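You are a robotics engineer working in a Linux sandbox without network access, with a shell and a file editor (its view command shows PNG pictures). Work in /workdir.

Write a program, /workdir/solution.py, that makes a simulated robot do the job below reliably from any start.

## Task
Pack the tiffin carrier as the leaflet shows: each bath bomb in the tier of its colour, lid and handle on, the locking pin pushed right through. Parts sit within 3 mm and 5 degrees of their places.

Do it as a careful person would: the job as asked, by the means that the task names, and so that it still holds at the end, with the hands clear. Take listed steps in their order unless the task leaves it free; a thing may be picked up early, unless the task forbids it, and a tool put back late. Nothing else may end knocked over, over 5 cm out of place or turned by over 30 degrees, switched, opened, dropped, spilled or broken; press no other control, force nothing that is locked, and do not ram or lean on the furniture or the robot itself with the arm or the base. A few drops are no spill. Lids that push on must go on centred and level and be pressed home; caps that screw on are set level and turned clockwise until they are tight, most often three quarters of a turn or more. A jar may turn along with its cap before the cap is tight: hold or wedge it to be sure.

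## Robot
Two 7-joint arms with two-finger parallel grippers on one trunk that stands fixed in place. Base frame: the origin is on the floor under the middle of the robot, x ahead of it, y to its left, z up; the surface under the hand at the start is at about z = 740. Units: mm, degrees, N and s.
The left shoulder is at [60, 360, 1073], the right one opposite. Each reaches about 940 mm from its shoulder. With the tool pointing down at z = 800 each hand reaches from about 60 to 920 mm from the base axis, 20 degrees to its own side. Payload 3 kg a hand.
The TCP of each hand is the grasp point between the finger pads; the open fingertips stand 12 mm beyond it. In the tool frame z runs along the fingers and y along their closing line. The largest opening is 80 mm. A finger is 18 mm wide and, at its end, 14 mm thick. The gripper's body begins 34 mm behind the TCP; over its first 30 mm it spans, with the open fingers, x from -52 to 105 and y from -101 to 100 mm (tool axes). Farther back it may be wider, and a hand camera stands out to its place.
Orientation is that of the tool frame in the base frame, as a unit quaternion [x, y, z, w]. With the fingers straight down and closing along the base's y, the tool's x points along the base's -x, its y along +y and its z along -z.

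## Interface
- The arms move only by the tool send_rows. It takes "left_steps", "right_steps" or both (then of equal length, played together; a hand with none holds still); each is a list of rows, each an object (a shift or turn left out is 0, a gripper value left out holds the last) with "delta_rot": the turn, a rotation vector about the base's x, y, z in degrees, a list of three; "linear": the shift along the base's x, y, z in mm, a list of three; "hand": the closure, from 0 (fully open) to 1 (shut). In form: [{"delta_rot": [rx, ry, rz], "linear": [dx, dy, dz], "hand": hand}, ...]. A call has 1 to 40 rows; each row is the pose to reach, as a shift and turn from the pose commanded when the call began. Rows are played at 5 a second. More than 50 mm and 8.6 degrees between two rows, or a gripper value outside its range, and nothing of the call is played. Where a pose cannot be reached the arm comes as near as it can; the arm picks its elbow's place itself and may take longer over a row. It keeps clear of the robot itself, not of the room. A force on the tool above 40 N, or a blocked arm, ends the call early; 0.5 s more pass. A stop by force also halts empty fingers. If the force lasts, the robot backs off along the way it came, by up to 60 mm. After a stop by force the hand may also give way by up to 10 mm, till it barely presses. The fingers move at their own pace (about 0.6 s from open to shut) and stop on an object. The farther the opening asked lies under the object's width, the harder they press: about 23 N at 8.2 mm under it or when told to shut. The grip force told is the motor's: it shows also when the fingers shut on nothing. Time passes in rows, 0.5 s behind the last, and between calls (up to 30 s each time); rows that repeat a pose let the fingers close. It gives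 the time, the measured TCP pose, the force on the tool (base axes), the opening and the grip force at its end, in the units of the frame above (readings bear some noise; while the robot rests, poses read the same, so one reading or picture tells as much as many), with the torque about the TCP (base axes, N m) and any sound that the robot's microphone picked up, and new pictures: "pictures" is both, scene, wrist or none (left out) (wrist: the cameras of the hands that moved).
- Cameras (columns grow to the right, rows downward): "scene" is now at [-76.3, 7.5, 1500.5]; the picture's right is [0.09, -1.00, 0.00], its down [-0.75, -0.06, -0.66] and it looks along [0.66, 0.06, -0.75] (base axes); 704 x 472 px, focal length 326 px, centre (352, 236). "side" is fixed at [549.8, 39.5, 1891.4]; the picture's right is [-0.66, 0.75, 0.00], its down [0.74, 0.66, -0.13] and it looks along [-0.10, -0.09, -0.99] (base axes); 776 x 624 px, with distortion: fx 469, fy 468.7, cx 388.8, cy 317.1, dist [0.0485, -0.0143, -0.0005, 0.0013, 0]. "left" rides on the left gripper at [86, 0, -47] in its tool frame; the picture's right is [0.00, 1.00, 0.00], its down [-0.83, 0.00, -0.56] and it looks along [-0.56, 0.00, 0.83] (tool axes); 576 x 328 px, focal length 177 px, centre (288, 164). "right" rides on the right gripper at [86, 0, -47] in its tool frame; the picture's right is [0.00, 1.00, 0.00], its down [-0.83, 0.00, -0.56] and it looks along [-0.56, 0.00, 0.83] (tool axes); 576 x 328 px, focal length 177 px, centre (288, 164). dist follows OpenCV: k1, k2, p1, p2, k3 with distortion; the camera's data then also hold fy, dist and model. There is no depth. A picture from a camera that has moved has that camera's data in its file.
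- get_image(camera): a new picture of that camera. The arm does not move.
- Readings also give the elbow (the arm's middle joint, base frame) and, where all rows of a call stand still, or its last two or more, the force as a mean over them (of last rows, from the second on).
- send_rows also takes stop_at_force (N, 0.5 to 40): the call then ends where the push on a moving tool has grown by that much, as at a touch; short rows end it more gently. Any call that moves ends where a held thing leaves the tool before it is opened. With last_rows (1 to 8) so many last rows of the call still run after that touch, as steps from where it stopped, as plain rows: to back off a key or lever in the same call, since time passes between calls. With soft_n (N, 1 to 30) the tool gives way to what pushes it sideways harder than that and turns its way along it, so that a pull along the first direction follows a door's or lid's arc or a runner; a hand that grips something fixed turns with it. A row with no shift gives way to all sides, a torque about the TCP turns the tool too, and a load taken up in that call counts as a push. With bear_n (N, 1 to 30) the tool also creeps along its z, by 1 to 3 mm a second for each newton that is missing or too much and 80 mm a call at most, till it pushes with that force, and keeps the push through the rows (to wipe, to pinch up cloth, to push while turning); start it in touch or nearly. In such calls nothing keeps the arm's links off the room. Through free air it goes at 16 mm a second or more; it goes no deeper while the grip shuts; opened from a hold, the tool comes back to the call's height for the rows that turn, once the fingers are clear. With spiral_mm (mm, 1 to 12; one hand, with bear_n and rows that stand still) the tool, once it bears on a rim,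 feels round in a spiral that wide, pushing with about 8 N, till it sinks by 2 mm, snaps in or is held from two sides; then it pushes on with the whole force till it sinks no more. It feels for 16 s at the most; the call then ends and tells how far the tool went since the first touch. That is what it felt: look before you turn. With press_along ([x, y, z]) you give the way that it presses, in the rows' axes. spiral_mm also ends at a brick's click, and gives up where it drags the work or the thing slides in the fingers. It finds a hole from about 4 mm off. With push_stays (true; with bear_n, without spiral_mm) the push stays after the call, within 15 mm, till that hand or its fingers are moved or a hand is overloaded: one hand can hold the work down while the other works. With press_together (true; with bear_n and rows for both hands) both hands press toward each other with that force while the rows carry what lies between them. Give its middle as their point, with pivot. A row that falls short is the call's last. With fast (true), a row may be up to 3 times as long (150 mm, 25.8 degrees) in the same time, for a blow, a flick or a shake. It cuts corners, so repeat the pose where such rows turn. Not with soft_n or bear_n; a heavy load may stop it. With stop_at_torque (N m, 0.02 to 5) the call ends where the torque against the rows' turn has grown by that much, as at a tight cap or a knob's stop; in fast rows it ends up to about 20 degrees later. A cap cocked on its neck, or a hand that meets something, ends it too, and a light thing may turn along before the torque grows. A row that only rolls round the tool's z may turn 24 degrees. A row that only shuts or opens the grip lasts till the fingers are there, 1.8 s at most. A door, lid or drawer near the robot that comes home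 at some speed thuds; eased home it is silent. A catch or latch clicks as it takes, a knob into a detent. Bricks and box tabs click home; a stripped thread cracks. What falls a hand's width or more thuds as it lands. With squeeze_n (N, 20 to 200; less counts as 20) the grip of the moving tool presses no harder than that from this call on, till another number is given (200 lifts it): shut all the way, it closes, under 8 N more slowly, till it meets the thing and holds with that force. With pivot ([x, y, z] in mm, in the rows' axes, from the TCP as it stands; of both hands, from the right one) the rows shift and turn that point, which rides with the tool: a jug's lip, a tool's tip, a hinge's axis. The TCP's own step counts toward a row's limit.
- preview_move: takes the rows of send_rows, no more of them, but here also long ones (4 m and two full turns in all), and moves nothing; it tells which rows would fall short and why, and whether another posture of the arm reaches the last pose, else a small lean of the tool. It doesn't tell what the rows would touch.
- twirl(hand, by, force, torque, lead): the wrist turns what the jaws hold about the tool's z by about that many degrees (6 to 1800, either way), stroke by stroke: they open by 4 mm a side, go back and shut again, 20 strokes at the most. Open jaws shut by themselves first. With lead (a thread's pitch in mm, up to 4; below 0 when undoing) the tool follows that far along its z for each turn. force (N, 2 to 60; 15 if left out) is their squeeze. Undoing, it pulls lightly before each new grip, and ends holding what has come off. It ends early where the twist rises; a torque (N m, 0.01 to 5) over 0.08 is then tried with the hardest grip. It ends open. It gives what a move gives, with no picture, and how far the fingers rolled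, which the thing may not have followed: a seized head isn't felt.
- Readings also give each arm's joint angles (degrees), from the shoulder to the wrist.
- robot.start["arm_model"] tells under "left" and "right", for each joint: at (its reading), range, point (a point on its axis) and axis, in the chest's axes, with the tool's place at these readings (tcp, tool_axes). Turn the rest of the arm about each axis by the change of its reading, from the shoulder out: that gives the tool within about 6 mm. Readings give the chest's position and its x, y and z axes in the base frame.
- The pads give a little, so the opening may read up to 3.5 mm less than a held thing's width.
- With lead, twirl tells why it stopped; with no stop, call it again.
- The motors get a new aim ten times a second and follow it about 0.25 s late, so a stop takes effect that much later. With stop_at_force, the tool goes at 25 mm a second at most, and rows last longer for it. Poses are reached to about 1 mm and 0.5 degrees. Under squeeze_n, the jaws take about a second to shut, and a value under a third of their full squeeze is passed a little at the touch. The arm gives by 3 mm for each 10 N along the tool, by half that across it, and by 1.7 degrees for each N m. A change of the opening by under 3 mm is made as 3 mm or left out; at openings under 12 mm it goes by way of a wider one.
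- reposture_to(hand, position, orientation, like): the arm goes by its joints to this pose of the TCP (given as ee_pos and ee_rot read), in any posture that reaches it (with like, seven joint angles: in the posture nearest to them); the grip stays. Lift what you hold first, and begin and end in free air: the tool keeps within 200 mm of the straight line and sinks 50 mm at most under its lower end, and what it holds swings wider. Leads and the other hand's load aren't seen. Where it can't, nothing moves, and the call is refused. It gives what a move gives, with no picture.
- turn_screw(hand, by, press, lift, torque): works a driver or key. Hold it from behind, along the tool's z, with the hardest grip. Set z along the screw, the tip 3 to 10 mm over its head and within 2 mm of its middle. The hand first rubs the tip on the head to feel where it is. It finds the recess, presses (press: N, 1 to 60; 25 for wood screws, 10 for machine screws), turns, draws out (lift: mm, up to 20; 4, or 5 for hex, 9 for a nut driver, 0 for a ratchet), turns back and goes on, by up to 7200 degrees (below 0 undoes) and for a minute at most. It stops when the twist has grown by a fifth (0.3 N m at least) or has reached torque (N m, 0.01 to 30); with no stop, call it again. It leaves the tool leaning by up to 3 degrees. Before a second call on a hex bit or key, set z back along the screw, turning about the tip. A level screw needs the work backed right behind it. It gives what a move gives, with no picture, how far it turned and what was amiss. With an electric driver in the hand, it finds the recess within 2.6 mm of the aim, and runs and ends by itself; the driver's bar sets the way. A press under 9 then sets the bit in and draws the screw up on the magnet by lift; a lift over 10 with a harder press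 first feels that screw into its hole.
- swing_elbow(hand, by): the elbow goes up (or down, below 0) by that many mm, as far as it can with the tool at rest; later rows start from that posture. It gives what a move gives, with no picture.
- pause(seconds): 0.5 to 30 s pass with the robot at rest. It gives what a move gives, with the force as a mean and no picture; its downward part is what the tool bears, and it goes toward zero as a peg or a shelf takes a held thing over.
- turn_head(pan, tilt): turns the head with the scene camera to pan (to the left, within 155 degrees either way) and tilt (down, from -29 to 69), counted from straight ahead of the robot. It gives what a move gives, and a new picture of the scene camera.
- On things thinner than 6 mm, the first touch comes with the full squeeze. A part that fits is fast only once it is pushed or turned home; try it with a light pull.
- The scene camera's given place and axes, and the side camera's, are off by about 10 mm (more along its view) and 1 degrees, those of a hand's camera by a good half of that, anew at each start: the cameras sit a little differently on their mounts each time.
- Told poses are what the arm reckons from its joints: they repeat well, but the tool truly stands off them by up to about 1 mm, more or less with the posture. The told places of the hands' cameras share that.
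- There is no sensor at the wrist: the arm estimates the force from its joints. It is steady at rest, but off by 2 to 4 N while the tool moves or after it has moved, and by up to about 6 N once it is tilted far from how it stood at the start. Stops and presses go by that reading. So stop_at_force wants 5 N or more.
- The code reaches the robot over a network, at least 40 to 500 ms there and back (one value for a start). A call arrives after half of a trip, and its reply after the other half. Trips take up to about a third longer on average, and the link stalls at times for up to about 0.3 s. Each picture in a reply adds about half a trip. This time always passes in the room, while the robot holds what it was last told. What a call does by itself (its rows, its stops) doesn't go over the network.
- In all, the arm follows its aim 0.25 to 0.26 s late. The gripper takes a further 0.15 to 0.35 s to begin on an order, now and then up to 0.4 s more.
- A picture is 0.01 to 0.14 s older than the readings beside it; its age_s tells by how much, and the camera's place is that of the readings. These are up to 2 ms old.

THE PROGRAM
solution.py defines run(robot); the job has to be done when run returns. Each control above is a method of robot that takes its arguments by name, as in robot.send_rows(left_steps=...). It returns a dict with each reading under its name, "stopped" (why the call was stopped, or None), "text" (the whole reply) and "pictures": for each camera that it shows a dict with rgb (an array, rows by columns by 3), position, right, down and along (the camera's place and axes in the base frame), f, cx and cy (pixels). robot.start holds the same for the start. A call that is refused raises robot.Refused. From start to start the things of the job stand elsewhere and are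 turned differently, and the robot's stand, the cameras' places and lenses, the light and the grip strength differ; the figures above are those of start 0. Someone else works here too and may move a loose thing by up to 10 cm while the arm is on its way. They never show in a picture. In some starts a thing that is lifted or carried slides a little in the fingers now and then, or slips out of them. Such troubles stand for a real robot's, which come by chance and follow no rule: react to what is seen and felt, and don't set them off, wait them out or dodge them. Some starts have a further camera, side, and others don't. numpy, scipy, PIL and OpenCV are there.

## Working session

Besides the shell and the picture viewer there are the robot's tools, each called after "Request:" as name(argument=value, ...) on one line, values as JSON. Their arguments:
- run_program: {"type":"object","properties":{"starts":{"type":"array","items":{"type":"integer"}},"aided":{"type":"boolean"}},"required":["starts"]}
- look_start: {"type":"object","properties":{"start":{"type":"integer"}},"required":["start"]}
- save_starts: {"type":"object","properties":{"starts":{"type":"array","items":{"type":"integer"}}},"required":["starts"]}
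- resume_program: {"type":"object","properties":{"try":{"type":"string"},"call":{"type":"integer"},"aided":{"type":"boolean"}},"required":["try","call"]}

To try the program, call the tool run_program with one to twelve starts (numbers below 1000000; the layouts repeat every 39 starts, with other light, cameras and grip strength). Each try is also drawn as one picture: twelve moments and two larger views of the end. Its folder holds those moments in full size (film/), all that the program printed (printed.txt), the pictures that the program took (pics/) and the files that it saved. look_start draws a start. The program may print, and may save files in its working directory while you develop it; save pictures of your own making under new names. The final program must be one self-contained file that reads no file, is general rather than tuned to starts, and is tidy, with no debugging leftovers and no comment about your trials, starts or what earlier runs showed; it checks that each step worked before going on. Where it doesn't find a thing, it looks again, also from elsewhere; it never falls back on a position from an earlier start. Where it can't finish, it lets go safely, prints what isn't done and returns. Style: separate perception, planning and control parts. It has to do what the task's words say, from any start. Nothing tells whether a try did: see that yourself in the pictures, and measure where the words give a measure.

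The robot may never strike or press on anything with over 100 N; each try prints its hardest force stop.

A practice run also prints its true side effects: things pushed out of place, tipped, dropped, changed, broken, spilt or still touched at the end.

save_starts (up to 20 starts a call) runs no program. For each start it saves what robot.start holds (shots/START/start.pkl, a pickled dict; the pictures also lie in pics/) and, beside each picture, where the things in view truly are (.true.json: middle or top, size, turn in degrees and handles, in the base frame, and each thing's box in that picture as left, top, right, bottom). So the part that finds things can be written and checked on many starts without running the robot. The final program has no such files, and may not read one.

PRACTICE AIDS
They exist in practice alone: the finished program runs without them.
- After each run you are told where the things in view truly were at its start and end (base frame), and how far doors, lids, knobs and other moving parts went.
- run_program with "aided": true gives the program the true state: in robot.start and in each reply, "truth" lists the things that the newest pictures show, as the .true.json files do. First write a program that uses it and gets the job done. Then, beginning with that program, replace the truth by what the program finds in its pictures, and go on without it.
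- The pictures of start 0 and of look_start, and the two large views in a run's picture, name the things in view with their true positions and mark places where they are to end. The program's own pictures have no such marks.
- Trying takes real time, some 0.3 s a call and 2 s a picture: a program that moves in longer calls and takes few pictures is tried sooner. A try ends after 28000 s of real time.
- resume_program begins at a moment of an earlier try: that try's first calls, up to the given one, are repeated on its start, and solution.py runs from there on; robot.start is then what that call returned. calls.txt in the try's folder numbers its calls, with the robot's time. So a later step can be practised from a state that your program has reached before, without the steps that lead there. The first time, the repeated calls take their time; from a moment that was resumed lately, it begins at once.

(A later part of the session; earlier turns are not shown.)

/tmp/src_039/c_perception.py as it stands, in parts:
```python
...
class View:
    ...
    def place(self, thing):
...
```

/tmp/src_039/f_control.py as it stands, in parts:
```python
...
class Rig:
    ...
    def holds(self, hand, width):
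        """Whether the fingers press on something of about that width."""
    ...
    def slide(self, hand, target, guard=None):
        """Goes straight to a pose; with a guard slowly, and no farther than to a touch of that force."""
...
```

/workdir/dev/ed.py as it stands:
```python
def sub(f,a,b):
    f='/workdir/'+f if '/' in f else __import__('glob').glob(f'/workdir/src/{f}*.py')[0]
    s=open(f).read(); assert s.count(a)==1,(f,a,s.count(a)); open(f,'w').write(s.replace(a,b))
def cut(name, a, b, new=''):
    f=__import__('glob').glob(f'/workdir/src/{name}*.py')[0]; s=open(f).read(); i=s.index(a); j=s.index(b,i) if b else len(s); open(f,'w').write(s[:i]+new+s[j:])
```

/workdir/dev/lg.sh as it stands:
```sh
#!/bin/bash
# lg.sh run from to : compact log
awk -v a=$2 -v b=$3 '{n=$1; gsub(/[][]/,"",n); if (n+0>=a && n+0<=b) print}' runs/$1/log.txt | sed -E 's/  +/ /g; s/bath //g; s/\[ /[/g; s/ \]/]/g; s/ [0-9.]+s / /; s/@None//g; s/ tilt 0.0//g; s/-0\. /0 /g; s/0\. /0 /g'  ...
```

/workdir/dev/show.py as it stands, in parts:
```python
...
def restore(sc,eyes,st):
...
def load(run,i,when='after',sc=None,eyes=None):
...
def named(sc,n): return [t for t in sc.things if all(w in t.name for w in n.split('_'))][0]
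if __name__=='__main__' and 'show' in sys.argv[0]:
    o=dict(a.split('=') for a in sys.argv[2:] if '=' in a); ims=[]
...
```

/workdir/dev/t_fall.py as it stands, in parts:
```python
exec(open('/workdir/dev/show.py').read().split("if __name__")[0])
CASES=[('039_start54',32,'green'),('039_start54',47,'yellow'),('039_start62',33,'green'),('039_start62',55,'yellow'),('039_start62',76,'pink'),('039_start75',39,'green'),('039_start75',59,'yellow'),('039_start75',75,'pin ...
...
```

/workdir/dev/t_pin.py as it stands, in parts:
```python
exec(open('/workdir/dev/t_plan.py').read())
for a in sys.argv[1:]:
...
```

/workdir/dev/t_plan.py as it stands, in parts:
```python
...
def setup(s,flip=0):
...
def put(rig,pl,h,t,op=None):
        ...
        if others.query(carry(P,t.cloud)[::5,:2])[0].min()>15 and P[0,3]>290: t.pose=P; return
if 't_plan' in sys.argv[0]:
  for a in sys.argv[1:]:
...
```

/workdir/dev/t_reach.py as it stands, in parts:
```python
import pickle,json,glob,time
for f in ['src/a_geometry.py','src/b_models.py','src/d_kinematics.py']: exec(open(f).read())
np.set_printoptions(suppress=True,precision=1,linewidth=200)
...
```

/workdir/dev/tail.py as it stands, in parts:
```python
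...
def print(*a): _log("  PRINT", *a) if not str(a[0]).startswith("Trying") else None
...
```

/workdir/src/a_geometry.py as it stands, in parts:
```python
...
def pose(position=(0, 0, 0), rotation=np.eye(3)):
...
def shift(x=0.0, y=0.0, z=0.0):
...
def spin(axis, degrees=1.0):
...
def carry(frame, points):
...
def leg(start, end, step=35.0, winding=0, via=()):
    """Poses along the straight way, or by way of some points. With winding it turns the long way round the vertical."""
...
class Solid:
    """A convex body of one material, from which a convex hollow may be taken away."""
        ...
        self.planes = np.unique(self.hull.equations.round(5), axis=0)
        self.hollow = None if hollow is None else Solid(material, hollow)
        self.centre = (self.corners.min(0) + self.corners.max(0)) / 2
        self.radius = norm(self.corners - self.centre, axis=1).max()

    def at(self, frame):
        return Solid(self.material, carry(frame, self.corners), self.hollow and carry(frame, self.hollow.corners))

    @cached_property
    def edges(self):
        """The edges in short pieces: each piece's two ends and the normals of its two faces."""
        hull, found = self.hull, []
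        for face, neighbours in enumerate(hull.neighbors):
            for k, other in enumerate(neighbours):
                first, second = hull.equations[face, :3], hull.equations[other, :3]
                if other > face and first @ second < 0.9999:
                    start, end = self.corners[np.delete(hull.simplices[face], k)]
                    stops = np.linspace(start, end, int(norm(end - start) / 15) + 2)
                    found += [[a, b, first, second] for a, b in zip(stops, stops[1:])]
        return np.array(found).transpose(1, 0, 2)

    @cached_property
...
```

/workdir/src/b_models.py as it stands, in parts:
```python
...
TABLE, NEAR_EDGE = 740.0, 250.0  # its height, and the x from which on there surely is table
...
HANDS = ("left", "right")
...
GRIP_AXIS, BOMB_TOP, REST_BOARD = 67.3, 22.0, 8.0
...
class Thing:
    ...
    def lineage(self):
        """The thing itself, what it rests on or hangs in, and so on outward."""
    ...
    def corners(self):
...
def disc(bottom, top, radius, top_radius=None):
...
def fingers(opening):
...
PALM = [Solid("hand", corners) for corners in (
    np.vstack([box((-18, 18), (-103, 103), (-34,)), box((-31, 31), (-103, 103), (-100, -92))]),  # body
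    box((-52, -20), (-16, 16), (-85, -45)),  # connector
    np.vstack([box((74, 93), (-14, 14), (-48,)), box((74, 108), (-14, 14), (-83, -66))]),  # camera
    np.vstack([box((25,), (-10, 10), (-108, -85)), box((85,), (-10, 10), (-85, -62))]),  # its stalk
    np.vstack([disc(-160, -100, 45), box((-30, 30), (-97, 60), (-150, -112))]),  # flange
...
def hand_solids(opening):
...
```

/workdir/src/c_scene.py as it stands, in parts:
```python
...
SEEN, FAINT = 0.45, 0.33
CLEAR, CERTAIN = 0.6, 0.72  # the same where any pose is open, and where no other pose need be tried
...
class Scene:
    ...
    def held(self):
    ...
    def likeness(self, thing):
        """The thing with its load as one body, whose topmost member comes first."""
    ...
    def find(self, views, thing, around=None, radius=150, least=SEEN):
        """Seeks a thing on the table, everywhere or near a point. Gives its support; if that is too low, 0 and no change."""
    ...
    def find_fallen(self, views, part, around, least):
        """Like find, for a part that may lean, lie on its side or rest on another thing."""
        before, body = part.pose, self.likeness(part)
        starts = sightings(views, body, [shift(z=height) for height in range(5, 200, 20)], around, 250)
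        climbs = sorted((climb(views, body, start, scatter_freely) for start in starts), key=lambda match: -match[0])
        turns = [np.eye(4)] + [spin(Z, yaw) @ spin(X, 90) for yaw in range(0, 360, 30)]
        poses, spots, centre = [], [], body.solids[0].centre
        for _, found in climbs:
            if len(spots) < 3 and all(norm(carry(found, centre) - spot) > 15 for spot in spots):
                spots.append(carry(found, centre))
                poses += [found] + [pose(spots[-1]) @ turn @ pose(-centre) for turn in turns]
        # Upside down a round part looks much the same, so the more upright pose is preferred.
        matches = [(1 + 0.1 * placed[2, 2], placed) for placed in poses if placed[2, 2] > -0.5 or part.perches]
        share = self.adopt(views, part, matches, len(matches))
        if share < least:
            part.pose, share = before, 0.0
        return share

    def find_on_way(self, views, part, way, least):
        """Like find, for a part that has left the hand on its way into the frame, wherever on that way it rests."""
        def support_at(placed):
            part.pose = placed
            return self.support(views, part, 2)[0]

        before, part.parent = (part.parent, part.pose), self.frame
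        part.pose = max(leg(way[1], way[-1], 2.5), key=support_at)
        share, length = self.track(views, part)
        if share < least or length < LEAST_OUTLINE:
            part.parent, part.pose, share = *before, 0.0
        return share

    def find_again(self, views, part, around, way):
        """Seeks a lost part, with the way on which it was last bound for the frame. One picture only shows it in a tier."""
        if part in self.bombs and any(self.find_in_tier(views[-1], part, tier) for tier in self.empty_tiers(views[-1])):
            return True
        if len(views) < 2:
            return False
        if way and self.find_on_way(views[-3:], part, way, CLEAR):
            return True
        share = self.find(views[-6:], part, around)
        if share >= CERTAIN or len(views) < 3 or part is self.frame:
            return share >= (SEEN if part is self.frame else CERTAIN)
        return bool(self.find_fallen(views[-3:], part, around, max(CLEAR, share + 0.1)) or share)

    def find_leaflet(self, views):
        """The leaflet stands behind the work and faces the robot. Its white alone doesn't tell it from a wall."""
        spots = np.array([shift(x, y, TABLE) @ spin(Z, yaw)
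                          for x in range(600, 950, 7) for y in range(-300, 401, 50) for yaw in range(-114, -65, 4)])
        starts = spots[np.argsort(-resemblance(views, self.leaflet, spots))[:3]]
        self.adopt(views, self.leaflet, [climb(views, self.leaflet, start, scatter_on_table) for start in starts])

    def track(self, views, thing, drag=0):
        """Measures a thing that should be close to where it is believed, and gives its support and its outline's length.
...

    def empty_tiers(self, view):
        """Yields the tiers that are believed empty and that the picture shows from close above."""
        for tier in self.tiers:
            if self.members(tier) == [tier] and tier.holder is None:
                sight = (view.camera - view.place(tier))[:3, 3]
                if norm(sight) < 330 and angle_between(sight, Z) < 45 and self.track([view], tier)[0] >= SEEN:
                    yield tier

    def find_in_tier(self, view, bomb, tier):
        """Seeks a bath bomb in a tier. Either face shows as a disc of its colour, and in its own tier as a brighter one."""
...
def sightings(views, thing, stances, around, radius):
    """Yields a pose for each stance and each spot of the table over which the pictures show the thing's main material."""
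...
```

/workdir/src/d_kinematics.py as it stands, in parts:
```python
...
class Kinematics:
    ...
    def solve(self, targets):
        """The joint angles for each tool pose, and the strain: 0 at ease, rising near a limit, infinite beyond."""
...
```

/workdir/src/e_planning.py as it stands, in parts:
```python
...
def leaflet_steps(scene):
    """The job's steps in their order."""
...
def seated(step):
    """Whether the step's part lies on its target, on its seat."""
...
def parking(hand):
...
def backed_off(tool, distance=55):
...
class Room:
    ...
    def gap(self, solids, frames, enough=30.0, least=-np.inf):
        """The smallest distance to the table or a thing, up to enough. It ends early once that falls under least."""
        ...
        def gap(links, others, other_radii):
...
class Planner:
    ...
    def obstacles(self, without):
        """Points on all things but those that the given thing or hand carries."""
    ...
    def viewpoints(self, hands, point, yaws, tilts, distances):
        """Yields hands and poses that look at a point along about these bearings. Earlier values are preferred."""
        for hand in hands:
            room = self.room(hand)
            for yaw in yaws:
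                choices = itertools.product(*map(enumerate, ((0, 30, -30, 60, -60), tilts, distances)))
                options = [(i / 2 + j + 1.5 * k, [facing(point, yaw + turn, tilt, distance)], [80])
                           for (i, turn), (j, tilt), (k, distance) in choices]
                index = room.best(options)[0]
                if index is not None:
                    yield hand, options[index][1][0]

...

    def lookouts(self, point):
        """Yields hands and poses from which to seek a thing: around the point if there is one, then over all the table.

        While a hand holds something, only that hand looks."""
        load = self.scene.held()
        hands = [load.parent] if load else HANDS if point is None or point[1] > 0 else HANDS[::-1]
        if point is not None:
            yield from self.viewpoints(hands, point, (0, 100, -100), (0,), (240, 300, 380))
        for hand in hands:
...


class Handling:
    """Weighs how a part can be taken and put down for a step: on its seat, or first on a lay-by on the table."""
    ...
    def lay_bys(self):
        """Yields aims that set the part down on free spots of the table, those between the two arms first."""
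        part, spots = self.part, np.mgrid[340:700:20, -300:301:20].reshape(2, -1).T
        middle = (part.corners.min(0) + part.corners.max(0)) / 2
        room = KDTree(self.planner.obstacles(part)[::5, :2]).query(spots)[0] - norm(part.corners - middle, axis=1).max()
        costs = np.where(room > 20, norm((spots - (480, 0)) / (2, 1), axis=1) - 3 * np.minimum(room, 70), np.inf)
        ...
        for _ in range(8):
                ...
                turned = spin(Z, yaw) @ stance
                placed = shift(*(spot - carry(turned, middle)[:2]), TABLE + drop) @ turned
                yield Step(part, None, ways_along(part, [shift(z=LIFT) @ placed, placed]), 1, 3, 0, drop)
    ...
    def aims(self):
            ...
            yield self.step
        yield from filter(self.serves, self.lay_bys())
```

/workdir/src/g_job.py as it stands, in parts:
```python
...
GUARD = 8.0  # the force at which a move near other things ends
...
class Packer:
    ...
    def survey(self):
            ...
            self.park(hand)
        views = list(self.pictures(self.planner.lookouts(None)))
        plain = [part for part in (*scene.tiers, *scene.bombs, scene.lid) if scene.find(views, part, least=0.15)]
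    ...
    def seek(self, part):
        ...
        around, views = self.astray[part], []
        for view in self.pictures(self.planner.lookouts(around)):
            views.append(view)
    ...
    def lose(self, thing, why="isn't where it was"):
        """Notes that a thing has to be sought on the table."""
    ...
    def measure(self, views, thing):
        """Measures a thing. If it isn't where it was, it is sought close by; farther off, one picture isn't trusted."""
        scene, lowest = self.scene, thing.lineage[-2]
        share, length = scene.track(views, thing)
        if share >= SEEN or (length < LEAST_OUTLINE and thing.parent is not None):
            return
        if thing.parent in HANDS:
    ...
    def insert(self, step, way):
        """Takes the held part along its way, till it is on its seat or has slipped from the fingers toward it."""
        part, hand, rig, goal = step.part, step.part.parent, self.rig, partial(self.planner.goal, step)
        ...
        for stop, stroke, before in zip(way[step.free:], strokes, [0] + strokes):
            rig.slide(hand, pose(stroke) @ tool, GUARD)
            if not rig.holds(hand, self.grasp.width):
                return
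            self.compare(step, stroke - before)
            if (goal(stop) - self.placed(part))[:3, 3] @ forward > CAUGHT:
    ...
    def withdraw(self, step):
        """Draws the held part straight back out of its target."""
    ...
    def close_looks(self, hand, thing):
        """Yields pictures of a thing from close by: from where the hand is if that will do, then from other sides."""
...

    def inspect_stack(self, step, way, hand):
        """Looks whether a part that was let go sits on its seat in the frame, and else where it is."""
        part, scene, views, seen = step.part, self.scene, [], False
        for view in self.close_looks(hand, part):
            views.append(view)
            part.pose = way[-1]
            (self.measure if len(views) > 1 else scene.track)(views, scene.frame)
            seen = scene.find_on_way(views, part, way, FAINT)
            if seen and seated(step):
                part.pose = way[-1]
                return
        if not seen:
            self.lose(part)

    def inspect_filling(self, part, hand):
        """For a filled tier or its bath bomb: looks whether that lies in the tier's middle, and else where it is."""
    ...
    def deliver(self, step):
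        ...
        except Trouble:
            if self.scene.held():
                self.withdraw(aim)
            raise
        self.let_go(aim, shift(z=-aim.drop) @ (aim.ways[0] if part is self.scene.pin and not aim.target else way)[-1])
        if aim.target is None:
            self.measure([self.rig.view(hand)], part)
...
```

```bash
cd /workdir && F='slide True\|route\| go \|cpu\|elbow\|left \[\|grip\| at \|reposture\|ADV'; dev/lg.sh 040_start13 100 130 "$F" 200 | head -20; echo ...; dev/lg.sh 040_start1 92 225 "$F" 170 | head -50;  echo ...; dev/lg.sh 040_start1 430 500 "$F" 200 | head -40
```

```text
[100] align [0 0 201.7]
[101] pic [30] frame [490.1 118.7 740.] yaw -85.2 sup 0.86/75 ERR [1.1 -0.3 -0.1] -0.2
[101] pic [30] green tier@left slip [-0.3 0.5 0.9 1.4 0.1 0.5] sup 0.88/137 ERR [0.7 -0.4 -0.] 0.1 T1
[102] INJECT green tier ('aside', 80)
[103] SOUND ['heard: thud']
[105] LOSE green tier {'name': 'green tier', 'centre': [541.0, 177.0, 784.0], 'size': [108.0, 88.0, 38.0], 'yaw': 63.0, 'tilt': 90, 'foot_top_z': [715.0, 853.0]}
[105] TROUBLE the green tier has left the fingers
[114] track [31, 32] green tier@frame [0 0 75.5] yaw 180.0 sup 0.08/102 ERR [-50.9 -58.3 50.5] 31.8 T90
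[114] FIND [31, 32] green tier 0.0 ERR [29.1 -52. -25.] 32.0 T90
[117] track [31, 32, 33] green tier@frame [0 0 58.1] yaw 180.0 sup 0.09/145 ERR [-50.9 -58.3 33.1] 31.8 T90
[117] FIND [31, 32, 33] green tier 0.0 ERR [29.1 -52. -25.] 32.0 T90
[117] FALLEN [31, 32, 33] green tier [558.2 168.6 783.7] yaw -117.4 tilt 90.2 0.72 ERR [0.4 0.4 -0.4] -0.4 T90 6s
[117] LOSE green tier {'name': 'green tier', 'centre': [541.0, 177.0, 784.0], 'size': [108.0, 88.0, 38.0], 'yaw': 63.0, 'tilt': 90, 'foot_top_z': [715.0, 853.0]}
[117] TROUBLE the green tier can't be taken as it seems to lie
[127] track [34, 35] green tier@frame [0 0 43.2] yaw 180.0 sup 0.04/147 ERR [-50.9 -58.3 18.2] 31.8 T90
[127] FIND [34, 35] green tier 0.0 ERR [0.4 0.4 -0.4] -0.4 T90
[129] track [34, 35, 36] green tier@frame [0 0 40.7] yaw 180.0 sup 0.05/204 ERR [-50.9 -58.3 15.7] 31.8 T90
[129] FIND [34, 35, 36] green tier 0.0 ERR [0.4 0.4 -0.4] -0.4 T90
[129] FALLEN [34, 35, 36] green tier [558.7 168.6 783.4] yaw -116.9 tilt 90.0 0.94 ERR [0.7 0.2 -0.7] 0.1 T90 7s
[129] LOSE green tier {'name': 'green tier', 'centre': [541.0, 177.0, 784.0], 'size': [108.0, 88.0, 38.0], 'yaw': 63.0, 'tilt': 90, 'foot_top_z': [715.0, 853.0]}
...
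[92] SOUND ['heard: thud']
[94] LOSE green tier {'name': 'green tier', 'centre': [634.0, 58.0, 768.0], 'size': [108.0, 88.0, 38.0], 'yaw': -99.0, 'tilt': 14, 'foot_top_z': [738.0, 797.0]}
[94] TROUBLE the green tier has left the fingers
[101] TRUEMOVE leaflet [789. 44. 873. -92. 0.] -> [798. 44. 873. -92. 0.] tool [588.5 15. 941.5]
[105] track [31, 32] green tier@frame [0 0 28.2] yaw 180.0 sup 0.04/152 ERR [-52.9 6.2 19.2] 3.2 T14
[105] FIND [31, 32] green tier 0.0 ERR [25.8 -1.3 -9.] 3.1 T14
[109] track [31, 32, 33] green tier@frame [0 0 5.8] yaw 180.0 sup 0.04/201 ERR [-52.9 6.2 -3.2] 3.2 T14
[109] FIND [31, 32, 33] green tier 0.0 ERR [25.8 -1.3 -9.] 3.1 T14
[109] FALLEN [31, 32, 33] green tier [628.1 58.2 749.2] yaw 81.1 tilt 13.7 0.87 ERR [-1.5 -0.8 -0.3] 0.1 T14 4s
[116] pic [34] green tier [629. 58.3 748.7] yaw 80.8 tilt 13.7 sup 0.94/135 ERR [-0.6 -0.7 -0.8] -0.2 T14
[116] in_tier 34 green tier True [-0.5 -16.] ERR [-0.7 -0.5 -1.3] T14
[116] TROUBLE the green tier has moved
[116] LOSE green tier {'name': 'green tier', 'centre': [634.0, 58.0, 768.0], 'size': [108.0, 88.0, 38.0], 'yaw': -99.0, 'tilt': 14, 'foot_top_z': [738.0, 797.0]}
[116] TROUBLE the green tier can't be taken as it seems to lie
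[129] track [35, 36] green tier@frame [0 0 53.1] yaw 180.0 sup 0.13/175 ERR [-52.9 6.2 44.1] 3.2 T14
[129] FIND [35, 36] green tier 0.0 ERR [-0.6 -0.7 -0.8] -0.2 T14
[131] track [35, 36, 37] green tier@frame [0 0 45.7] yaw 180.0 sup 0.10/237 ERR [-52.9 6.2 36.7] 3.2 T14
[131] FIND [35, 36, 37] green tier 0.0 ERR [-0.6 -0.7 -0.8] -0.2 T14
[131] FALLEN [35, 36, 37] green tier [628.2 58.4 749.3] yaw 81.0 tilt 13.8 0.86 ERR [-1.4 -0.6 -0.3] -0.0 T14 5s
[131] LOSE green tier {'name': 'green tier', 'centre': [634.0, 58.0, 768.0], 'size': [108.0, 88.0, 38.0], 'yaw': -99.0, 'tilt': 14, 'foot_top_z': [738.0, 797.0]}
[131] TROUBLE the green tier can't be taken as it seems to lie
[140] track [38, 39] green tier@frame [0 0 112.9] yaw 180.0 sup 0.10/131 ERR [-52.9 6.2 103.9] 3.2 T14
[140] FIND [38, 39] green tier 0.0 ERR [-1.4 -0.6 -0.3] -0.0 T14
[142] track [38, 39, 40] green tier@frame [0 0 53.1] yaw 180.0 sup 0.12/248 ERR [-52.9 6.2 44.1] 3.2 T14
[142] FIND [38, 39, 40] green tier 0.0 ERR [-1.4 -0.6 -0.3] -0.0 T14
[142] FALLEN [38, 39, 40] green tier [628.3 58.3 749.2] yaw 80.9 tilt 13.4 0.84 ERR [-1.4 -0.7 -0.3] -0.1 T14 7s
[142] LOSE green tier {'name': 'green tier', 'centre': [634.0, 58.0, 768.0], 'size': [108.0, 88.0, 38.0], 'yaw': -99.0, 'tilt': 14, 'foot_top_z': [738.0, 797.0]}
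[142] TROUBLE the green tier can't be taken as it seems to lie
[151] track [41, 42] green tier@frame [0 0 48.1] yaw 180.0 sup 0.14/171 ERR [-52.9 6.2 39.1] 3.2 T14
[151] FIND [41, 42] green tier 0.0 ERR [-1.4 -0.7 -0.3] -0.1 T14
[153] track [41, 42, 43] green tier@frame [0 0 48.1] yaw 180.0 sup 0.13/237 ERR [-52.9 6.2 39.1] 3.2 T14
[153] FIND [41, 42, 43] green tier 0.0 ERR [-1.4 -0.7 -0.3] -0.1 T14
[153] FALLEN [41, 42, 43] green tier [628.3 58.3 749.3] yaw 81.0 tilt 13.4 0.86 ERR [-1.4 -0.6 -0.2] -0.0 T14 8s
[153] LOSE green tier {'name': 'green tier', 'centre': [634.0, 58.0, 768.0], 'size': [108.0, 88.0, 38.0], 'yaw': -99.0, 'tilt': 14, 'foot_top_z': [738.0, 797.0]}
[153] TROUBLE the green tier can't be taken as it seems to lie
[162] track [44, 45] green tier@frame [0 0 48.1] yaw 180.0 sup 0.10/173 ERR [-52.9 6.2 39.1] 3.2 T14
[162] FIND [44, 45] green tier 0.0 ERR [-1.4 -0.6 -0.2] -0.0 T14
[164] track [44, 45, 46] green tier@frame [0 0 48.1] yaw 180.0 sup 0.10/240 ERR [-52.9 6.2 39.1] 3.2 T14
[164] FIND [44, 45, 46] green tier 0.0 ERR [-1.4 -0.6 -0.2] -0.0 T14
[164] FALLEN [44, 45, 46] green tier [628.2 58.4 749.1] yaw 81.0 tilt 13.7 0.86 ERR [-1.4 -0.7 -0.4] -0.0 T14 7s
[164] LOSE green tier {'name': 'green tier', 'centre': [634.0, 58.0, 768.0], 'size': [108.0, 88.0, 38.0], 'yaw': -99.0, 'tilt': 14, 'foot_top_z': [738.0, 797.0]}
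[164] TROUBLE the green tier can't be taken as it seems to lie
[174] track [47, 48] green tier@frame [0 0 115.4] yaw 180.0 sup 0.10/134 ERR [-52.9 6.2 106.4] 3.2 T14
[174] FIND [47, 48] green tier 0.0 ERR [-1.4 -0.7 -0.4] -0.0 T14
[177] track [47, 48, 49] green tier@frame [0 0 53.1] yaw 180.0 sup 0.11/247 ERR [-52.9 6.2 44.1] 3.2 T14
[177] FIND [47, 48, 49] green tier 0.0 ERR [-1.4 -0.7 -0.4] -0.0 T14
[177] FALLEN [47, 48, 49] green tier [628.3 58.5 749.4] yaw 80.8 tilt 13.7 0.88 ERR [-1.4 -0.6 -0.1] -0.2 T14 8s
[184] pic [50] green tier [629.1 57.9 748.7] yaw 80.9 tilt 13.6 sup 0.93/135 ERR [-0.5 -1. -0.8] -0.1 T14
[184] in_tier 50 green tier True [-0.5 -16.] ERR [-0.7 -0.8 -1.3] T14
[186] pic [50, 51] green tier [629.1 58.1 748.5] yaw 80.9 tilt 13.7 sup 0.93/275 ERR [-0.6 -0.9 -1.] -0.1 T14
...
[430] SOUND ['heard: thud']
[432] LOSE lid {'name': 'tiffin lid', 'centre': [660.0, 67.0, 757.0], 'size': [88.0, 88.0, 30.0], 'yaw': -117.0, 'tilt': 148, 'foot_top_z': [714.0, 800.0]}
[432] TROUBLE the lid has left the fingers
[443] track [118, 119] lid@frame [0 0 141.8] yaw -40.0 sup 0.00/79 ERR [-78.6 -3.6 138.8] T149
[443] FIND [118, 119] lid 0.0 ERR [-19.5 -9.7 -3.] T149
[447] track [118, 119, 120] lid@frame [0 0 141.8] yaw -40.0 sup 0.00/94 ERR [-78.6 -3.6 138.8] T149
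[447] FIND [118, 119, 120] lid 0.0 ERR [-19.5 -9.7 -3.] T149
[447] FALLEN [118, 119, 120] lid [640.5 58.3 740.] yaw -136.3 0.0 ERR [-19.5 -9.7 -3.] T149 4s
[454] track [119, 120, 121] lid@frame [0 0 167.8] yaw -40.0 sup 0.00/81 ERR [-78.6 -3.6 164.8] T149
[454] FIND [118, 119, 120, 121] lid 0.0 ERR [-19.5 -9.7 -3.] T149
[454] FALLEN [119, 120, 121] lid [661.1 65.8 759.2] yaw -24.0 tilt 34.6 0.64 ERR [9. -3.6 13.7] T149 4s
[454] LOSE lid {'name': 'tiffin lid', 'centre': [660.0, 68.0, 757.0], 'size': [88.0, 88.0, 30.0], 'yaw': -117.0, 'tilt': 149, 'foot_top_z': [714.0, 800.0]}
[454] TROUBLE the lid can't be taken as it seems to lie
[465] track [122, 123] lid@frame [0 0 141.8] yaw -40.0 sup 0.03/199 ERR [-78.6 -3.6 138.8] T149
[465] FIND [122, 123] lid 0.0 ERR [9. -3.6 13.7] T149
[470] track [122, 123, 124] lid@frame [0 0 141.8] yaw -40.0 sup 0.03/256 ERR [-78.6 -3.6 138.8] T149
[470] FIND [122, 123, 124] lid 0.0 ERR [9. -3.6 13.7] T149
[470] FALLEN [122, 123, 124] lid [661.1 65.8 759.2] yaw -24.0 tilt 34.6 0.0 ERR [9. -3.6 13.7] T149 4s
[478] track [123, 124, 125] lid@frame [0 0 141.8] yaw -40.0 sup 0.01/236 ERR [-78.6 -3.6 138.8] T149
[478] FIND [122, 123, 124, 125] lid 0.0 ERR [9. -3.6 13.7] T149
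[478] FALLEN [123, 124, 125] lid [661.1 65.8 759.2] yaw -24.0 tilt 34.6 0.0 ERR [9. -3.6 13.7] T149 4s
[482] track [124, 125, 126] lid@frame [0 0 141.8] yaw -40.0 sup 0.02/187 ERR [-78.6 -3.6 138.8] T149
[482] FIND [122, 123, 124, 125, 126] lid 0.0 ERR [9. -3.6 13.7] T149
[482] FALLEN [124, 125, 126] lid [661.1 65.8 759.2] yaw -24.0 tilt 34.6 0.0 ERR [9. -3.6 13.7] T149 3s
[486] track [125, 126, 127] lid@frame [0 0 163.1] yaw -40.0 sup 0.00/225 ERR [-78.6 -3.6 160.1] T149
[486] FIND [122, 123, 124, 125, 126, 127] lid 0.0 ERR [9. -3.6 13.7] T149
[486] FALLEN [125, 126, 127] lid [661.1 65.8 759.2] yaw -24.0 tilt 34.6 0.0 ERR [9. -3.6 13.7] T149 3s
[493] track [126, 127, 128] lid@frame [0 0 156.] yaw -40.0 sup 0.00/163 ERR [-78.6 -3.6 153.] T149
[493] FIND [123, 124, 125, 126, 127, 128] lid 0.0 ERR [9. -3.6 13.7] T149
[493] FALLEN [126, 127, 128] lid [661.1 65.8 759.2] yaw -24.0 tilt 34.6 0.0 ERR [9. -3.6 13.7] T149 3s
[495] track [127, 128, 129] lid@frame [0 0 153.6] yaw -40.0 sup 0.00/123 ERR [-78.6 -3.6 150.6] T149
[495] FIND [124, 125, 126, 127, 128, 129] lid 0.0 ERR [9. -3.6 13.7] T149
[495] FALLEN [127, 128, 129] lid [661.1 65.8 759.2] yaw -24.0 tilt 34.6 0.0 ERR [9. -3.6 13.7] T149 3s
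[497] track [128, 129, 130] lid@frame [0 0 153.6] yaw -40.0 sup 0.01/106 ERR [-78.6 -3.6 150.6] T149
[497] FIND [125, 126, 127, 128, 129, 130] lid 0.0 ERR [9. -3.6 13.7] T149
[497] FALLEN [128, 129, 130] lid [661.1 65.8 759.2] yaw -24.0 tilt 34.6 0.0 ERR [9. -3.6 13.7] T149 3s
[499] track [129, 130, 131] lid@frame [0 0 141.8] yaw -40.0 sup 0.01/146 ERR [-78.6 -3.6 138.8] T149
[499] FIND [126, 127, 128, 129, 130, 131] lid 0.0 ERR [9. -3.6 13.7] T149
[499] FALLEN [129, 130, 131] lid [661.1 65.8 759.2] yaw -24.0 tilt 34.6 0.0 ERR [9. -3.6 13.7] T149 3s
```

```bash
cd /workdir && dev/lg.sh 040_start1 84 102 'slide True\|cpu' 200; python - <<'EOF'
import pickle
RR=pickle.load(open('/workdir/runs/040_start1/views.pkl','rb'))
for R in RR[:36]:
    t=R['truth'].get('leaflet')
    if t: print(R['index'],R['calls'],t['centre'],t['yaw'],end=' | ')
EOF
cat > /tmp/t.py <<'EOF'
exec(open('/workdir/dev/t_plan.py').read().split("if 't_plan'")[0]); exec(open('/workdir/dev/show.py').read().split("if __name__")[0].split("\n",2)[2])
rig,sc,pl=setup(13); restore(sc,rig.eyes,pickle.load(open('runs/040_start13/state129.pkl','rb')))
for h in HANDS: put(rig,pl,h,parking(h),60)
t=sc.tiers[0]; st=leaflet_steps(sc)[1]; H=Handling(pl,st,t); print(t.pose)
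for g in t.grasps:
    tool=t.pose@g.tool
    if tool[2,2]<-0.4:
        low=min(carry(tool,s.corners)[:,2].min() for s in hand_solids(g.opening))-TABLE
        print(g.cost,tool[:3,3].round(),tool[:3,2].round(2),tool[:3,1].round(2),f'low {low:.0f}',[(round(H.rooms[h].gap(fingers(16),[tool])),round(H.rooms[h].gap(PALM,[tool])),pl.kinematics[h].solve([tool])[1].round(1)[0]) for h in HANDS])
EOF
python /tmp/t.py
```

```text
[85] pic [29] green tier@left slip [0 -0.3 1.1 0.9 0.5 0.4] sup 0.87/169 ERR [-1.3 -1.2 -0.7] 0.1 T1
[85] ADVANCE green tier left []
[85] route left [518. 418. 818.] [518. 418. 863.] [540 69. 1006.] [540 69. 986.] [2, 26, 1] 6s
[89] go left [540 69. 986.] [0.2 0.4] [21 8 10 123 -2 48 -63] dq 10.0
[89] align [0 0 201.7]
[90] pic [30] frame [581.1 64.2 740.] yaw -95.8 sup 0.74/85 ERR [-0.9 -0.8 -0.1] 0.2
[90] pic [30] green tier@left slip [-0.3 0 1.3 1.6 0.4 0.3] sup 0.82/172 ERR [-1.3 -0.9 -0.8] 0.0 T1
[90] left [-0.4 0.3 0.5 0.4 -0.5 0.2]
[91] INJECT green tier ('aside', 80)
[92] SOUND ['heard: thud']
[92] grip left 8.1 -> 8.1 0.0
[94] grip left 0 -> 0.0 27.7
[94] LOSE green tier {'name': 'green tier', 'centre': [634.0, 58.0, 768.0], 'size': [108.0, 88.0, 38.0], 'yaw': -99.0, 'tilt': 14, 'foot_top_z': [738.0, 797.0]}
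[94] TROUBLE the green tier has left the fingers
[94] ADVANCE green tier None [green tier]
[94] route left [618. 61. 986.] [589. 16. 962.] [589. 16. 942.] [16, 1] 0s
[100] go left [589. 16. 942.] [1. 0.3] [40 22 -7 108 4 50 61] dq 7.0
[101] TRUEMOVE leaflet [789. 44. 873. -92. 0.] -> [798. 44. 873. -92. 0.] tool [588.5 15. 941.5]
[101] route left [588. 15. 942.] [588. 15. 962.] [597. 4. 962.] [597. 4. 942.] [1, 2, 1] 0s
3 8 [789.0, 44.0, 873.0] -92.0 | 4 10 [789.0, 44.0, 873.0] -92.0 | 5 12 [789.0, 44.0, 873.0] -92.0 | 6 14 [789.0, 44.0, 873.0] -92.0 | 9 22 [789.0, 44.0, 873.0] -92.0 | 10 24 [789.0, 44.0, 873.0] -92.0 | 11 26 [789.0, 44.0, 873.0] -92.0 | 12 28 [789.0, 44.0, 873.0] -92.0 | 13 30 [789.0, 44.0, 873.0] -92.0 | 14 32 [789.0, 44.0, 873.0] -92.0 | 17 41 [789.0, 44.0, 873.0] -92.0 | 18 46 [789.0, 44.0, 873.0] -92.0 | 19 50 [789.0, 44.0, 873.0] -92.0 | 20 52 [789.0, 44.0, 873.0] -92.0 | 24 69 [789.0, 44.0, 873.0] -92.0 | 25 71 [789.0, 44.0, 873.0] -92.0 | 26 76 [789.0, 44.0, 873.0] -92.0 | 30 90 [789.0, 44.0, 873.0] -92.0 | 31 101 [798.0, 44.0, 873.0] -92.0 | 32 105 [798.0, 44.0, 873.0] -92.0 | 33 109 [798.0, 44.0, 873.0] -92.0 | 34 116 [798.0, 44.0, 873.0] -92.0 | 35 123 [798.0, 44.0, 873.0] -92.0 | 36 129 [798.0, 44.0, 873.0] -92.0 | [[ -0.34   0.3   -0.89 558.68]
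 [ -0.67   0.58   0.45 168.62]
 [  0.65   0.76  -0.   783.36]
 [  0.     0.     0.     1.  ]]
90 [533. 213. 815.] [ 0.87  0.16 -0.46] [0.3  0.58 0.76] low 5 [(7, -12, np.float64(inf)), (7, -12, np.float64(3.1))]
115 [537. 223. 801.] [ 0.76 -0.06 -0.64] [0.41 0.81 0.41] low 26 [(17, -12, np.float64(inf)), (17, -12, np.float64(inf))]
140 [539. 226. 783.] [ 0.63 -0.33 -0.71] [ 0.45  0.89 -0.02] low 11 [(27, -11, np.float64(inf)), (27, -11, np.float64(inf))]
90 [533. 213. 815.] [ 0.87  0.16 -0.46] [-0.3  -0.58 -0.76] low 5 [(7, -12, np.float64(inf)), (7, -12, np.float64(3.1))]
115 [537. 223. 801.] [ 0.76 -0.06 -0.64] [-0.41 -0.81 -0.41] low 29 [(17, -12, np.float64(inf)), (17, -12, np.float64(0.0))]
140 [539. 226. 783.] [ 0.63 -0.33 -0.71] [-0.45 -0.89  0.02] low 27 [(27, -11, np.float64(inf)), (27, -11, np.float64(0.1))]
90 [508. 164. 751.] [ 0.87  0.16 -0.46] [-0.3  -0.58 -0.76] low -59 [(-14, -59, np.float64(inf)), (-14, -59, np.float64(inf))]
115 [503. 154. 766.] [ 0.76 -0.06 -0.64] [-0.41 -0.81 -0.41] low -6 [(-7, -17, np.float64(inf)), (-7, -17, np.float64(0.4))]
140 [501. 151. 784.] [ 0.63 -0.33 -0.71] [-0.45 -0.89  0.02] low 29 [(-2, -11, np.float64(inf)), (-2, -11, np.float64(0.0))]
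90 [508. 164. 751.] [ 0.87  0.16 -0.46] [0.3  0.58 0.76] low -59 [(-14, -59, np.float64(inf)), (-14, -59, np.float64(inf))]
115 [503. 154. 766.] [ 0.76 -0.06 -0.64] [0.41 0.81 0.41] low -9 [(-7, -17, np.float64(inf)), (-7, -17, np.float64(inf))]
140 [501. 151. 784.] [ 0.63 -0.33 -0.71] [ 0.45  0.89 -0.02] low 12 [(-2, -14, np.float64(inf)), (-2, -14, np.float64(inf))]
```

```bash
cd /workdir && cat > /tmp/t.py <<'EOF'
exec(open('/workdir/dev/show.py').read().split("if __name__")[0])
def tryit(run,idx,name):
    RR=pickle.load(open(f'runs/{run}/views.pkl','rb'))
    for i in idx:
        out=[]
        for sh in (disc(0,20.5,24.6,23.3),disc(1.5,22,23.3,24.6),disc(1.5,22,24,24.6)):
            v,sc,eyes=load(run,i,'after'); b=named(sc,name); b.solids=[Solid(b.solids[0].material,sh)]
            s,l=sc.track([v],b); out.append(f"{s:.2f}/{l} {(v.place(b)[:2,3]-RR[i-1]['truth'][b.name]['centre'][:2]).round(1)}")
        print(run,i,b.parent,RR[i-1]['truth'][b.name]['tilt'],out)
tryit('040_start12',(44,45,46,47,48,49,61,63,64,65,66),'yellow_bomb')
tryit('040_start12',(99,100,101),'blue_bomb')
tryit('040_start14',(50,52,53,54,55),'green_bomb')
EOF
python /tmp/t.py
```

```text
040_start12 44 left 180 ['0.82/55 [0.  1.1]', '0.89/52 [-0.1  1.6]', '0.88/52 [0.2 0.8]']
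040_start12 45 left 180 ['0.85/56 [0.4 0.2]', '0.90/58 [0.7 1.1]', '0.92/58 [ 1.1 -0.3]']
040_start12 46 None 180 ['0.71/57 [ 0.9 -3.1]', '0.87/58 [0.4 0.1]', '0.89/59 [ 0.6 -0.4]']
040_start12 47 None 180 ['0.64/62 [ 2.8 -1.7]', '0.78/63 [0.5 0.1]', '0.78/64 [ 1. -0.]']
040_start12 48 None 180 ['0.61/71 [ 2.7 -1.7]', '0.85/73 [0.4 0.4]', '0.83/73 [0.7 0. ]']
040_start12 49 left 180 ['0.90/53 [ 2.  -0.5]', '0.62/55 [ 1.  -0.3]', '0.81/54 [1.  0.2]']
040_start12 61 right 179 ['0.90/65 [0.6 0.2]', '0.84/62 [-0.4  0.5]', '0.83/61 [-0.3  0.5]']
040_start12 63 None 180 ['0.62/63 [ 1.7 -1.2]', '0.78/64 [-1.  -0.5]', '0.76/65 [-0.4 -0.5]']
040_start12 64 None 180 ['0.72/62 [ 2.4 -1.4]', '0.81/64 [0.4 0.1]', '0.84/64 [ 0.8 -0.2]']
040_start12 65 None 180 ['0.64/71 [ 2.2 -2.1]', '0.83/72 [ 0.1 -0.3]', '0.83/72 [ 0.4 -0.4]']
040_start12 66 left 180 ['0.91/53 [ 1.5 -1.2]', '0.72/52 [ 1.2 -0.7]', '0.78/53 [ 1.  -0.7]']
040_start12 99 None 0 ['0.85/66 [ 1.  -0.7]', '0.74/68 [ 1.1 -3.5]', '0.65/69 [ 1.1 -3.3]']
040_start12 100 None 0 ['0.81/75 [ 0.7 -0.9]', '0.62/77 [ 1.3 -3.8]', '0.55/78 [ 1.  -3.4]']
040_start12 101 right 0 ['0.78/63 [-0.1 -0.6]', '0.61/62 [ 0.3 -1.8]', '0.73/62 [-0.3 -1.7]']
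040_start14 50 left 1 ['0.91/59 [0.5 0.5]', '0.72/56 [2.1 0.3]', '0.85/55 [1.5 0.5]']
040_start14 52 None 0 ['0.91/61 [0.2 0.1]', '0.85/62 [2.8 0.3]', '0.82/62 [2.4 0.2]']
040_start14 53 None 0 ['0.93/63 [-0.   0.1]', '0.84/64 [2.5 0.9]', '0.83/64 [2.  0.8]']
040_start14 54 None 0 ['0.92/71 [0.3 0.2]', '0.64/72 [3.  1.1]', '0.63/73 [2.7 0.8]']
040_start14 55 left 0 ['0.89/58 [ 0.  -0.5]', '0.75/58 [ 0.4 -0.1]', '0.78/58 [ 0.7 -0.3]']
```

```bash
cd /workdir && cat > /tmp/e5.py <<'EOF'
exec(open('dev/ed.py').read())
sub('c_scene','''    def empty_tiers(self''','''    def try_other_face(self, views, bomb):
        """A fall may have turned a bath bomb over. It is taken to have, if that fits the pictures clearly better."""
        share, before = self.track(views, bomb)[0], (bomb.solids, bomb.pose)
        bomb.solids = [solid.at(shift(z=BOMB_TOP) @ spin(X, 180)) for solid in bomb.solids]
        if self.track(views, bomb)[0] < max(CLEAR, share + 0.1):
            bomb.solids, bomb.pose = before

    def empty_tiers(self''')
sub('g_job','''        scene, lowest = self.scene, thing.lineage[-2]
''','''        scene, lowest = self.scene, thing.lineage[-2]
        if thing in scene.bombs and thing.parent is None:
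            scene.try_other_face(views, thing)
''')
sub('c_scene','''        before, body = part.pose, self.likeness(part)
        starts = sightings(views, body, [shift''','''        before, body = (part.parent, part.pose), self.likeness(part)
        part.parent = None
        starts = sightings(views, body, [shift''')
sub('c_scene','''            part.pose, share = before, 0.0
        return share

    def find_on_way''','''            part.parent, part.pose, share = *before, 0.0
        return share

    def find_on_way''')
cut('c_scene','    def find_again','    def find_leaflet','''    def find_again(self, views, part, around, way):
        """Seeks a lost part, given the way on which it was last bound for the frame. Gives whether it is found.

        One picture may show it in a tier, two clearly on that way or on the table; any other pose takes three."""
        if part in self.bombs and any(self.find_in_tier(views[-1], part, tier) for tier in self.empty_tiers(views[-1])):
            return True
        if len(views) < 2:
            return False
        share = self.find_on_way(views[-3:], part, way, SEEN) if way else 0
        share = self.find(views[-6:], part, around, least=max(SEEN, share + 0.1)) or share
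        if share >= CERTAIN or len(views) < 3:
            return share >= CERTAIN
        if part.grasps and self.find_fallen(views[-3:], part, around, max(CLEAR, share + 0.1)):
            in_frame = inv(self.frame.pose) @ part.pose
            if way and min(norm((in_frame - stop)[:3] @ (*part.middle, 1)) for stop in leg(way[1], way[-1], 5)) < 12:
                part.parent, part.pose = self.frame, in_frame
            return True
        return share > 0

''')
sub('b_models','''    @cached_property
    def cloud(self):''','''    @cached_property
    def middle(self):
        return (self.corners.min(0) + self.corners.max(0)) / 2

    @cached_property
    def cloud(self):''')
sub('e_planning','''        middle = (part.corners.min(0) + part.corners.max(0)) / 2
        room = KDTree(self.planner.obstacles(part)[::5, :2]).query(spots)[0] - norm(part.corners - middle, axis=1).max()''',
'''        room = KDTree(self.planner.obstacles(part)[::5, :2]).query(spots)[0] - norm(part.corners - part.middle, axis=1).max()''')
sub('e_planning','carry(turned, middle)','carry(turned, part.middle)')
sub('e_planning','''        yield from filter(self.serves, self.lay_bys())''','''        yield from filter(self.serves, self.lay_bys())
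        if self.part is self.step.target and not self.part.standing:
            yield from self.lay_bys()''')
cut('e_planning','    def lookouts(self','        for hand in hands:\n            for tool in survey','''    def lookouts(self, part=None, point=None):
        """Yields hands and poses from which to seek a part: around the point if there is one, then over all the table.

        While a hand holds something, only that hand looks. Near the frame it stays above all that may stand there unseen."""
        scene, load = self.scene, self.scene.held()
        hands = [load.parent] if load else HANDS if point is None or point[1] > 0 else HANDS[::-1]
        if point is not None:
            if part not in scene.bombs and scene.frame.known and norm(point - scene.frame.pose[:3, 3]) < 230:
                point = point + Z * 120
            yield from self.viewpoints(hands, point, (0, 100, -100), (0,), (240, 300, 380))
''')
sub('g_job','self.planner.lookouts(None)','self.planner.lookouts()')
sub('g_job','self.planner.lookouts(around)','self.planner.lookouts(part, around)')
sub('g_job','''            rig.slide(hand, pose(stroke) @ tool, GUARD)
            if not rig.holds(hand, self.grasp.width):
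                return
''','''            rig.slide(hand, pose(stroke) @ tool, GUARD)
''')
sub('g_job','''        """Takes the held part along its way, till it is on its seat or has slipped from the fingers toward it."""''','''        """Takes the held part along its way to its seat."""''')
sub('g_job','''            if self.scene.held():
                self.withdraw(aim)
            raise''','''            if self.scene.held():
                self.withdraw(aim)
            else:
                self.rig.slide(hand, backed_off(self.rig.aims[hand]))
            raise''')
cut('g_job','    def inspect_stack','    def inspect_filling','''    def inspect_stack(self, step, way, hand):
        """Looks whether a part that was let go sits on its seat in the frame, and else where it is."""
        part, scene, views, share = step.part, self.scene, [], 0
        for view in self.close_looks(hand, part):
            views.append(view)
            part.pose = way[-1]
            (self.measure if len(views) > 1 else scene.track)(views, scene.frame)
            share = scene.find_on_way(views, part, way, FAINT)
            if share and seated(step):
                part.pose = way[-1]
                return
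        if share < SEEN:
            self.lose(part)

''')
EOF
python /tmp/e5.py; cat > /tmp/t.py <<'EOF'
exec(open('/workdir/dev/show.py').read().split("if __name__")[0])
D=[]
for run in sorted(glob.glob('runs/037_*')+glob.glob('runs/039_*')+glob.glob('runs/031_*')):
    run=run.split('/')[-1]
    if not os.path.exists(f'runs/{run}/log.txt'): continue
    for l in open(f'runs/{run}/log.txt'):
        m=re.search(r'pic \[([\d, ]+)\] (\w+ bath bomb)@None',l)
        if not m: continue
        idx=[int(x) for x in m[1].split(',')]; v,sc,eyes=load(run,idx[-1],'after'); views=[load(run,i,'after',sc,eyes)[0] for i in idx[:-1]]+[v]
        b=[x for x in sc.things if x.name==m[2]][0]; a=sc.track(views,b)[0]
        b.solids=[s.at(shift(z=BOMB_TOP)@spin(X,180)) for s in b.solids]; c=sc.track(views,b)[0]; D.append((c-a,a,run,idx,m[2]))
D.sort(key=lambda d:-d[0]); print(len(D),np.percentile([d[0] for d in D],[5,50,95])); [print(d) for d in D[:6]]
EOF
python /tmp/t.py
```

```text
226 [-0.26 -0.14 -0.06]
(np.float64(0.13895628181342468), np.float64(0.6433566433566433), '037_start73', [43, 44], 'yellow bath bomb')
(np.float64(0.1100224535619514), np.float64(0.5942028985507246), '037_start73', [43], 'yellow bath bomb')
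(np.float64(-0.005689900426742556), np.float64(0.7162162162162162), '031_start23', [35], 'yellow bath bomb')
(np.float64(-0.027815468113975617), np.float64(0.8636363636363636), '037_start43', [21], 'green bath bomb')
(np.float64(-0.03125949944269946), np.float64(0.8129496402877698), '031_start17', [78, 79], 'pink bath bomb')
(np.float64(-0.03850425768233978), np.float64(0.8493150684931506), '031_start17', [57], 'yellow bath bomb')
```

```bash
cd /workdir && grep -n "yellow bath bomb" runs/037_start73/log.txt | cut -c1-170 | head -20; python dev/show.py 037_start73 43:yellow_bomb 44:yellow_bomb sc=5 cols=2
```

```text
57:   yellow bath bomb@None [ 274.  -340.9  740. ] yaw -167.9 tilt 0.0 
163:[140] ADVANCE yellow bath bomb None []
167:[149]     pic [43] yellow bath bomb@None [ 273.  -340.1  740. ] yaw -167.8 tilt 0.0 sup 0.55/64 ERR [-1.   0.9 -0.8]
169:[151]     pic [43, 44] yellow bath bomb@None [ 273.3 -340.4  740. ] yaw -167.8 tilt 0.0 sup 0.62/138 ERR [-0.7  0.6 -0.8]
172:[155]     pic [45] yellow bath bomb@left slip [ 0.4  0.2 -0.6  0.4 -0.1  0.1] sup 0.71/63 ERR [-0.2  0.5 -0.6]
174:[155] ADVANCE yellow bath bomb left []
178:[160]     pic [46] yellow bath bomb@left slip [ 0.7 -0.2 -0.1  0.2  0.3  0.1] sup 0.83/64 ERR [-0.4 -0.2 -0.6]
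181:[162]     pic [47] yellow bath bomb@left slip [ 0.  -0.1 -0.4  0.7  1.   0.1] sup 0.78/64 ERR [ 0.   0.2 -0.8]
183:[165]     pic [48] yellow bath bomb@None [ 600.2 -139.9  740. ] yaw -139.9 tilt 0.0 sup 0.81/64 ERR [ 0.2  0.1 -0.8]
185:[165] ADVANCE yellow bath bomb None []
189:[169]     pic [49] yellow bath bomb@None [ 600.1 -139.9  740. ] yaw -139.3 tilt 0.0 sup 0.87/64 ERR [ 0.1  0.1 -0.8]
191:[171]     pic [49, 50] yellow bath bomb@None [ 599.8 -139.8  740. ] yaw -138.5 tilt 0.0 sup 0.89/137 ERR [-0.2  0.2 -0.8]
194:[175]     pic [51] yellow bath bomb@left slip [-0.1  0.6  0.2  0.2  0.5  0.1] sup 0.88/60 ERR [ 0.3 -0.4 -0.7]
196:[175] ADVANCE yellow bath bomb left []
```

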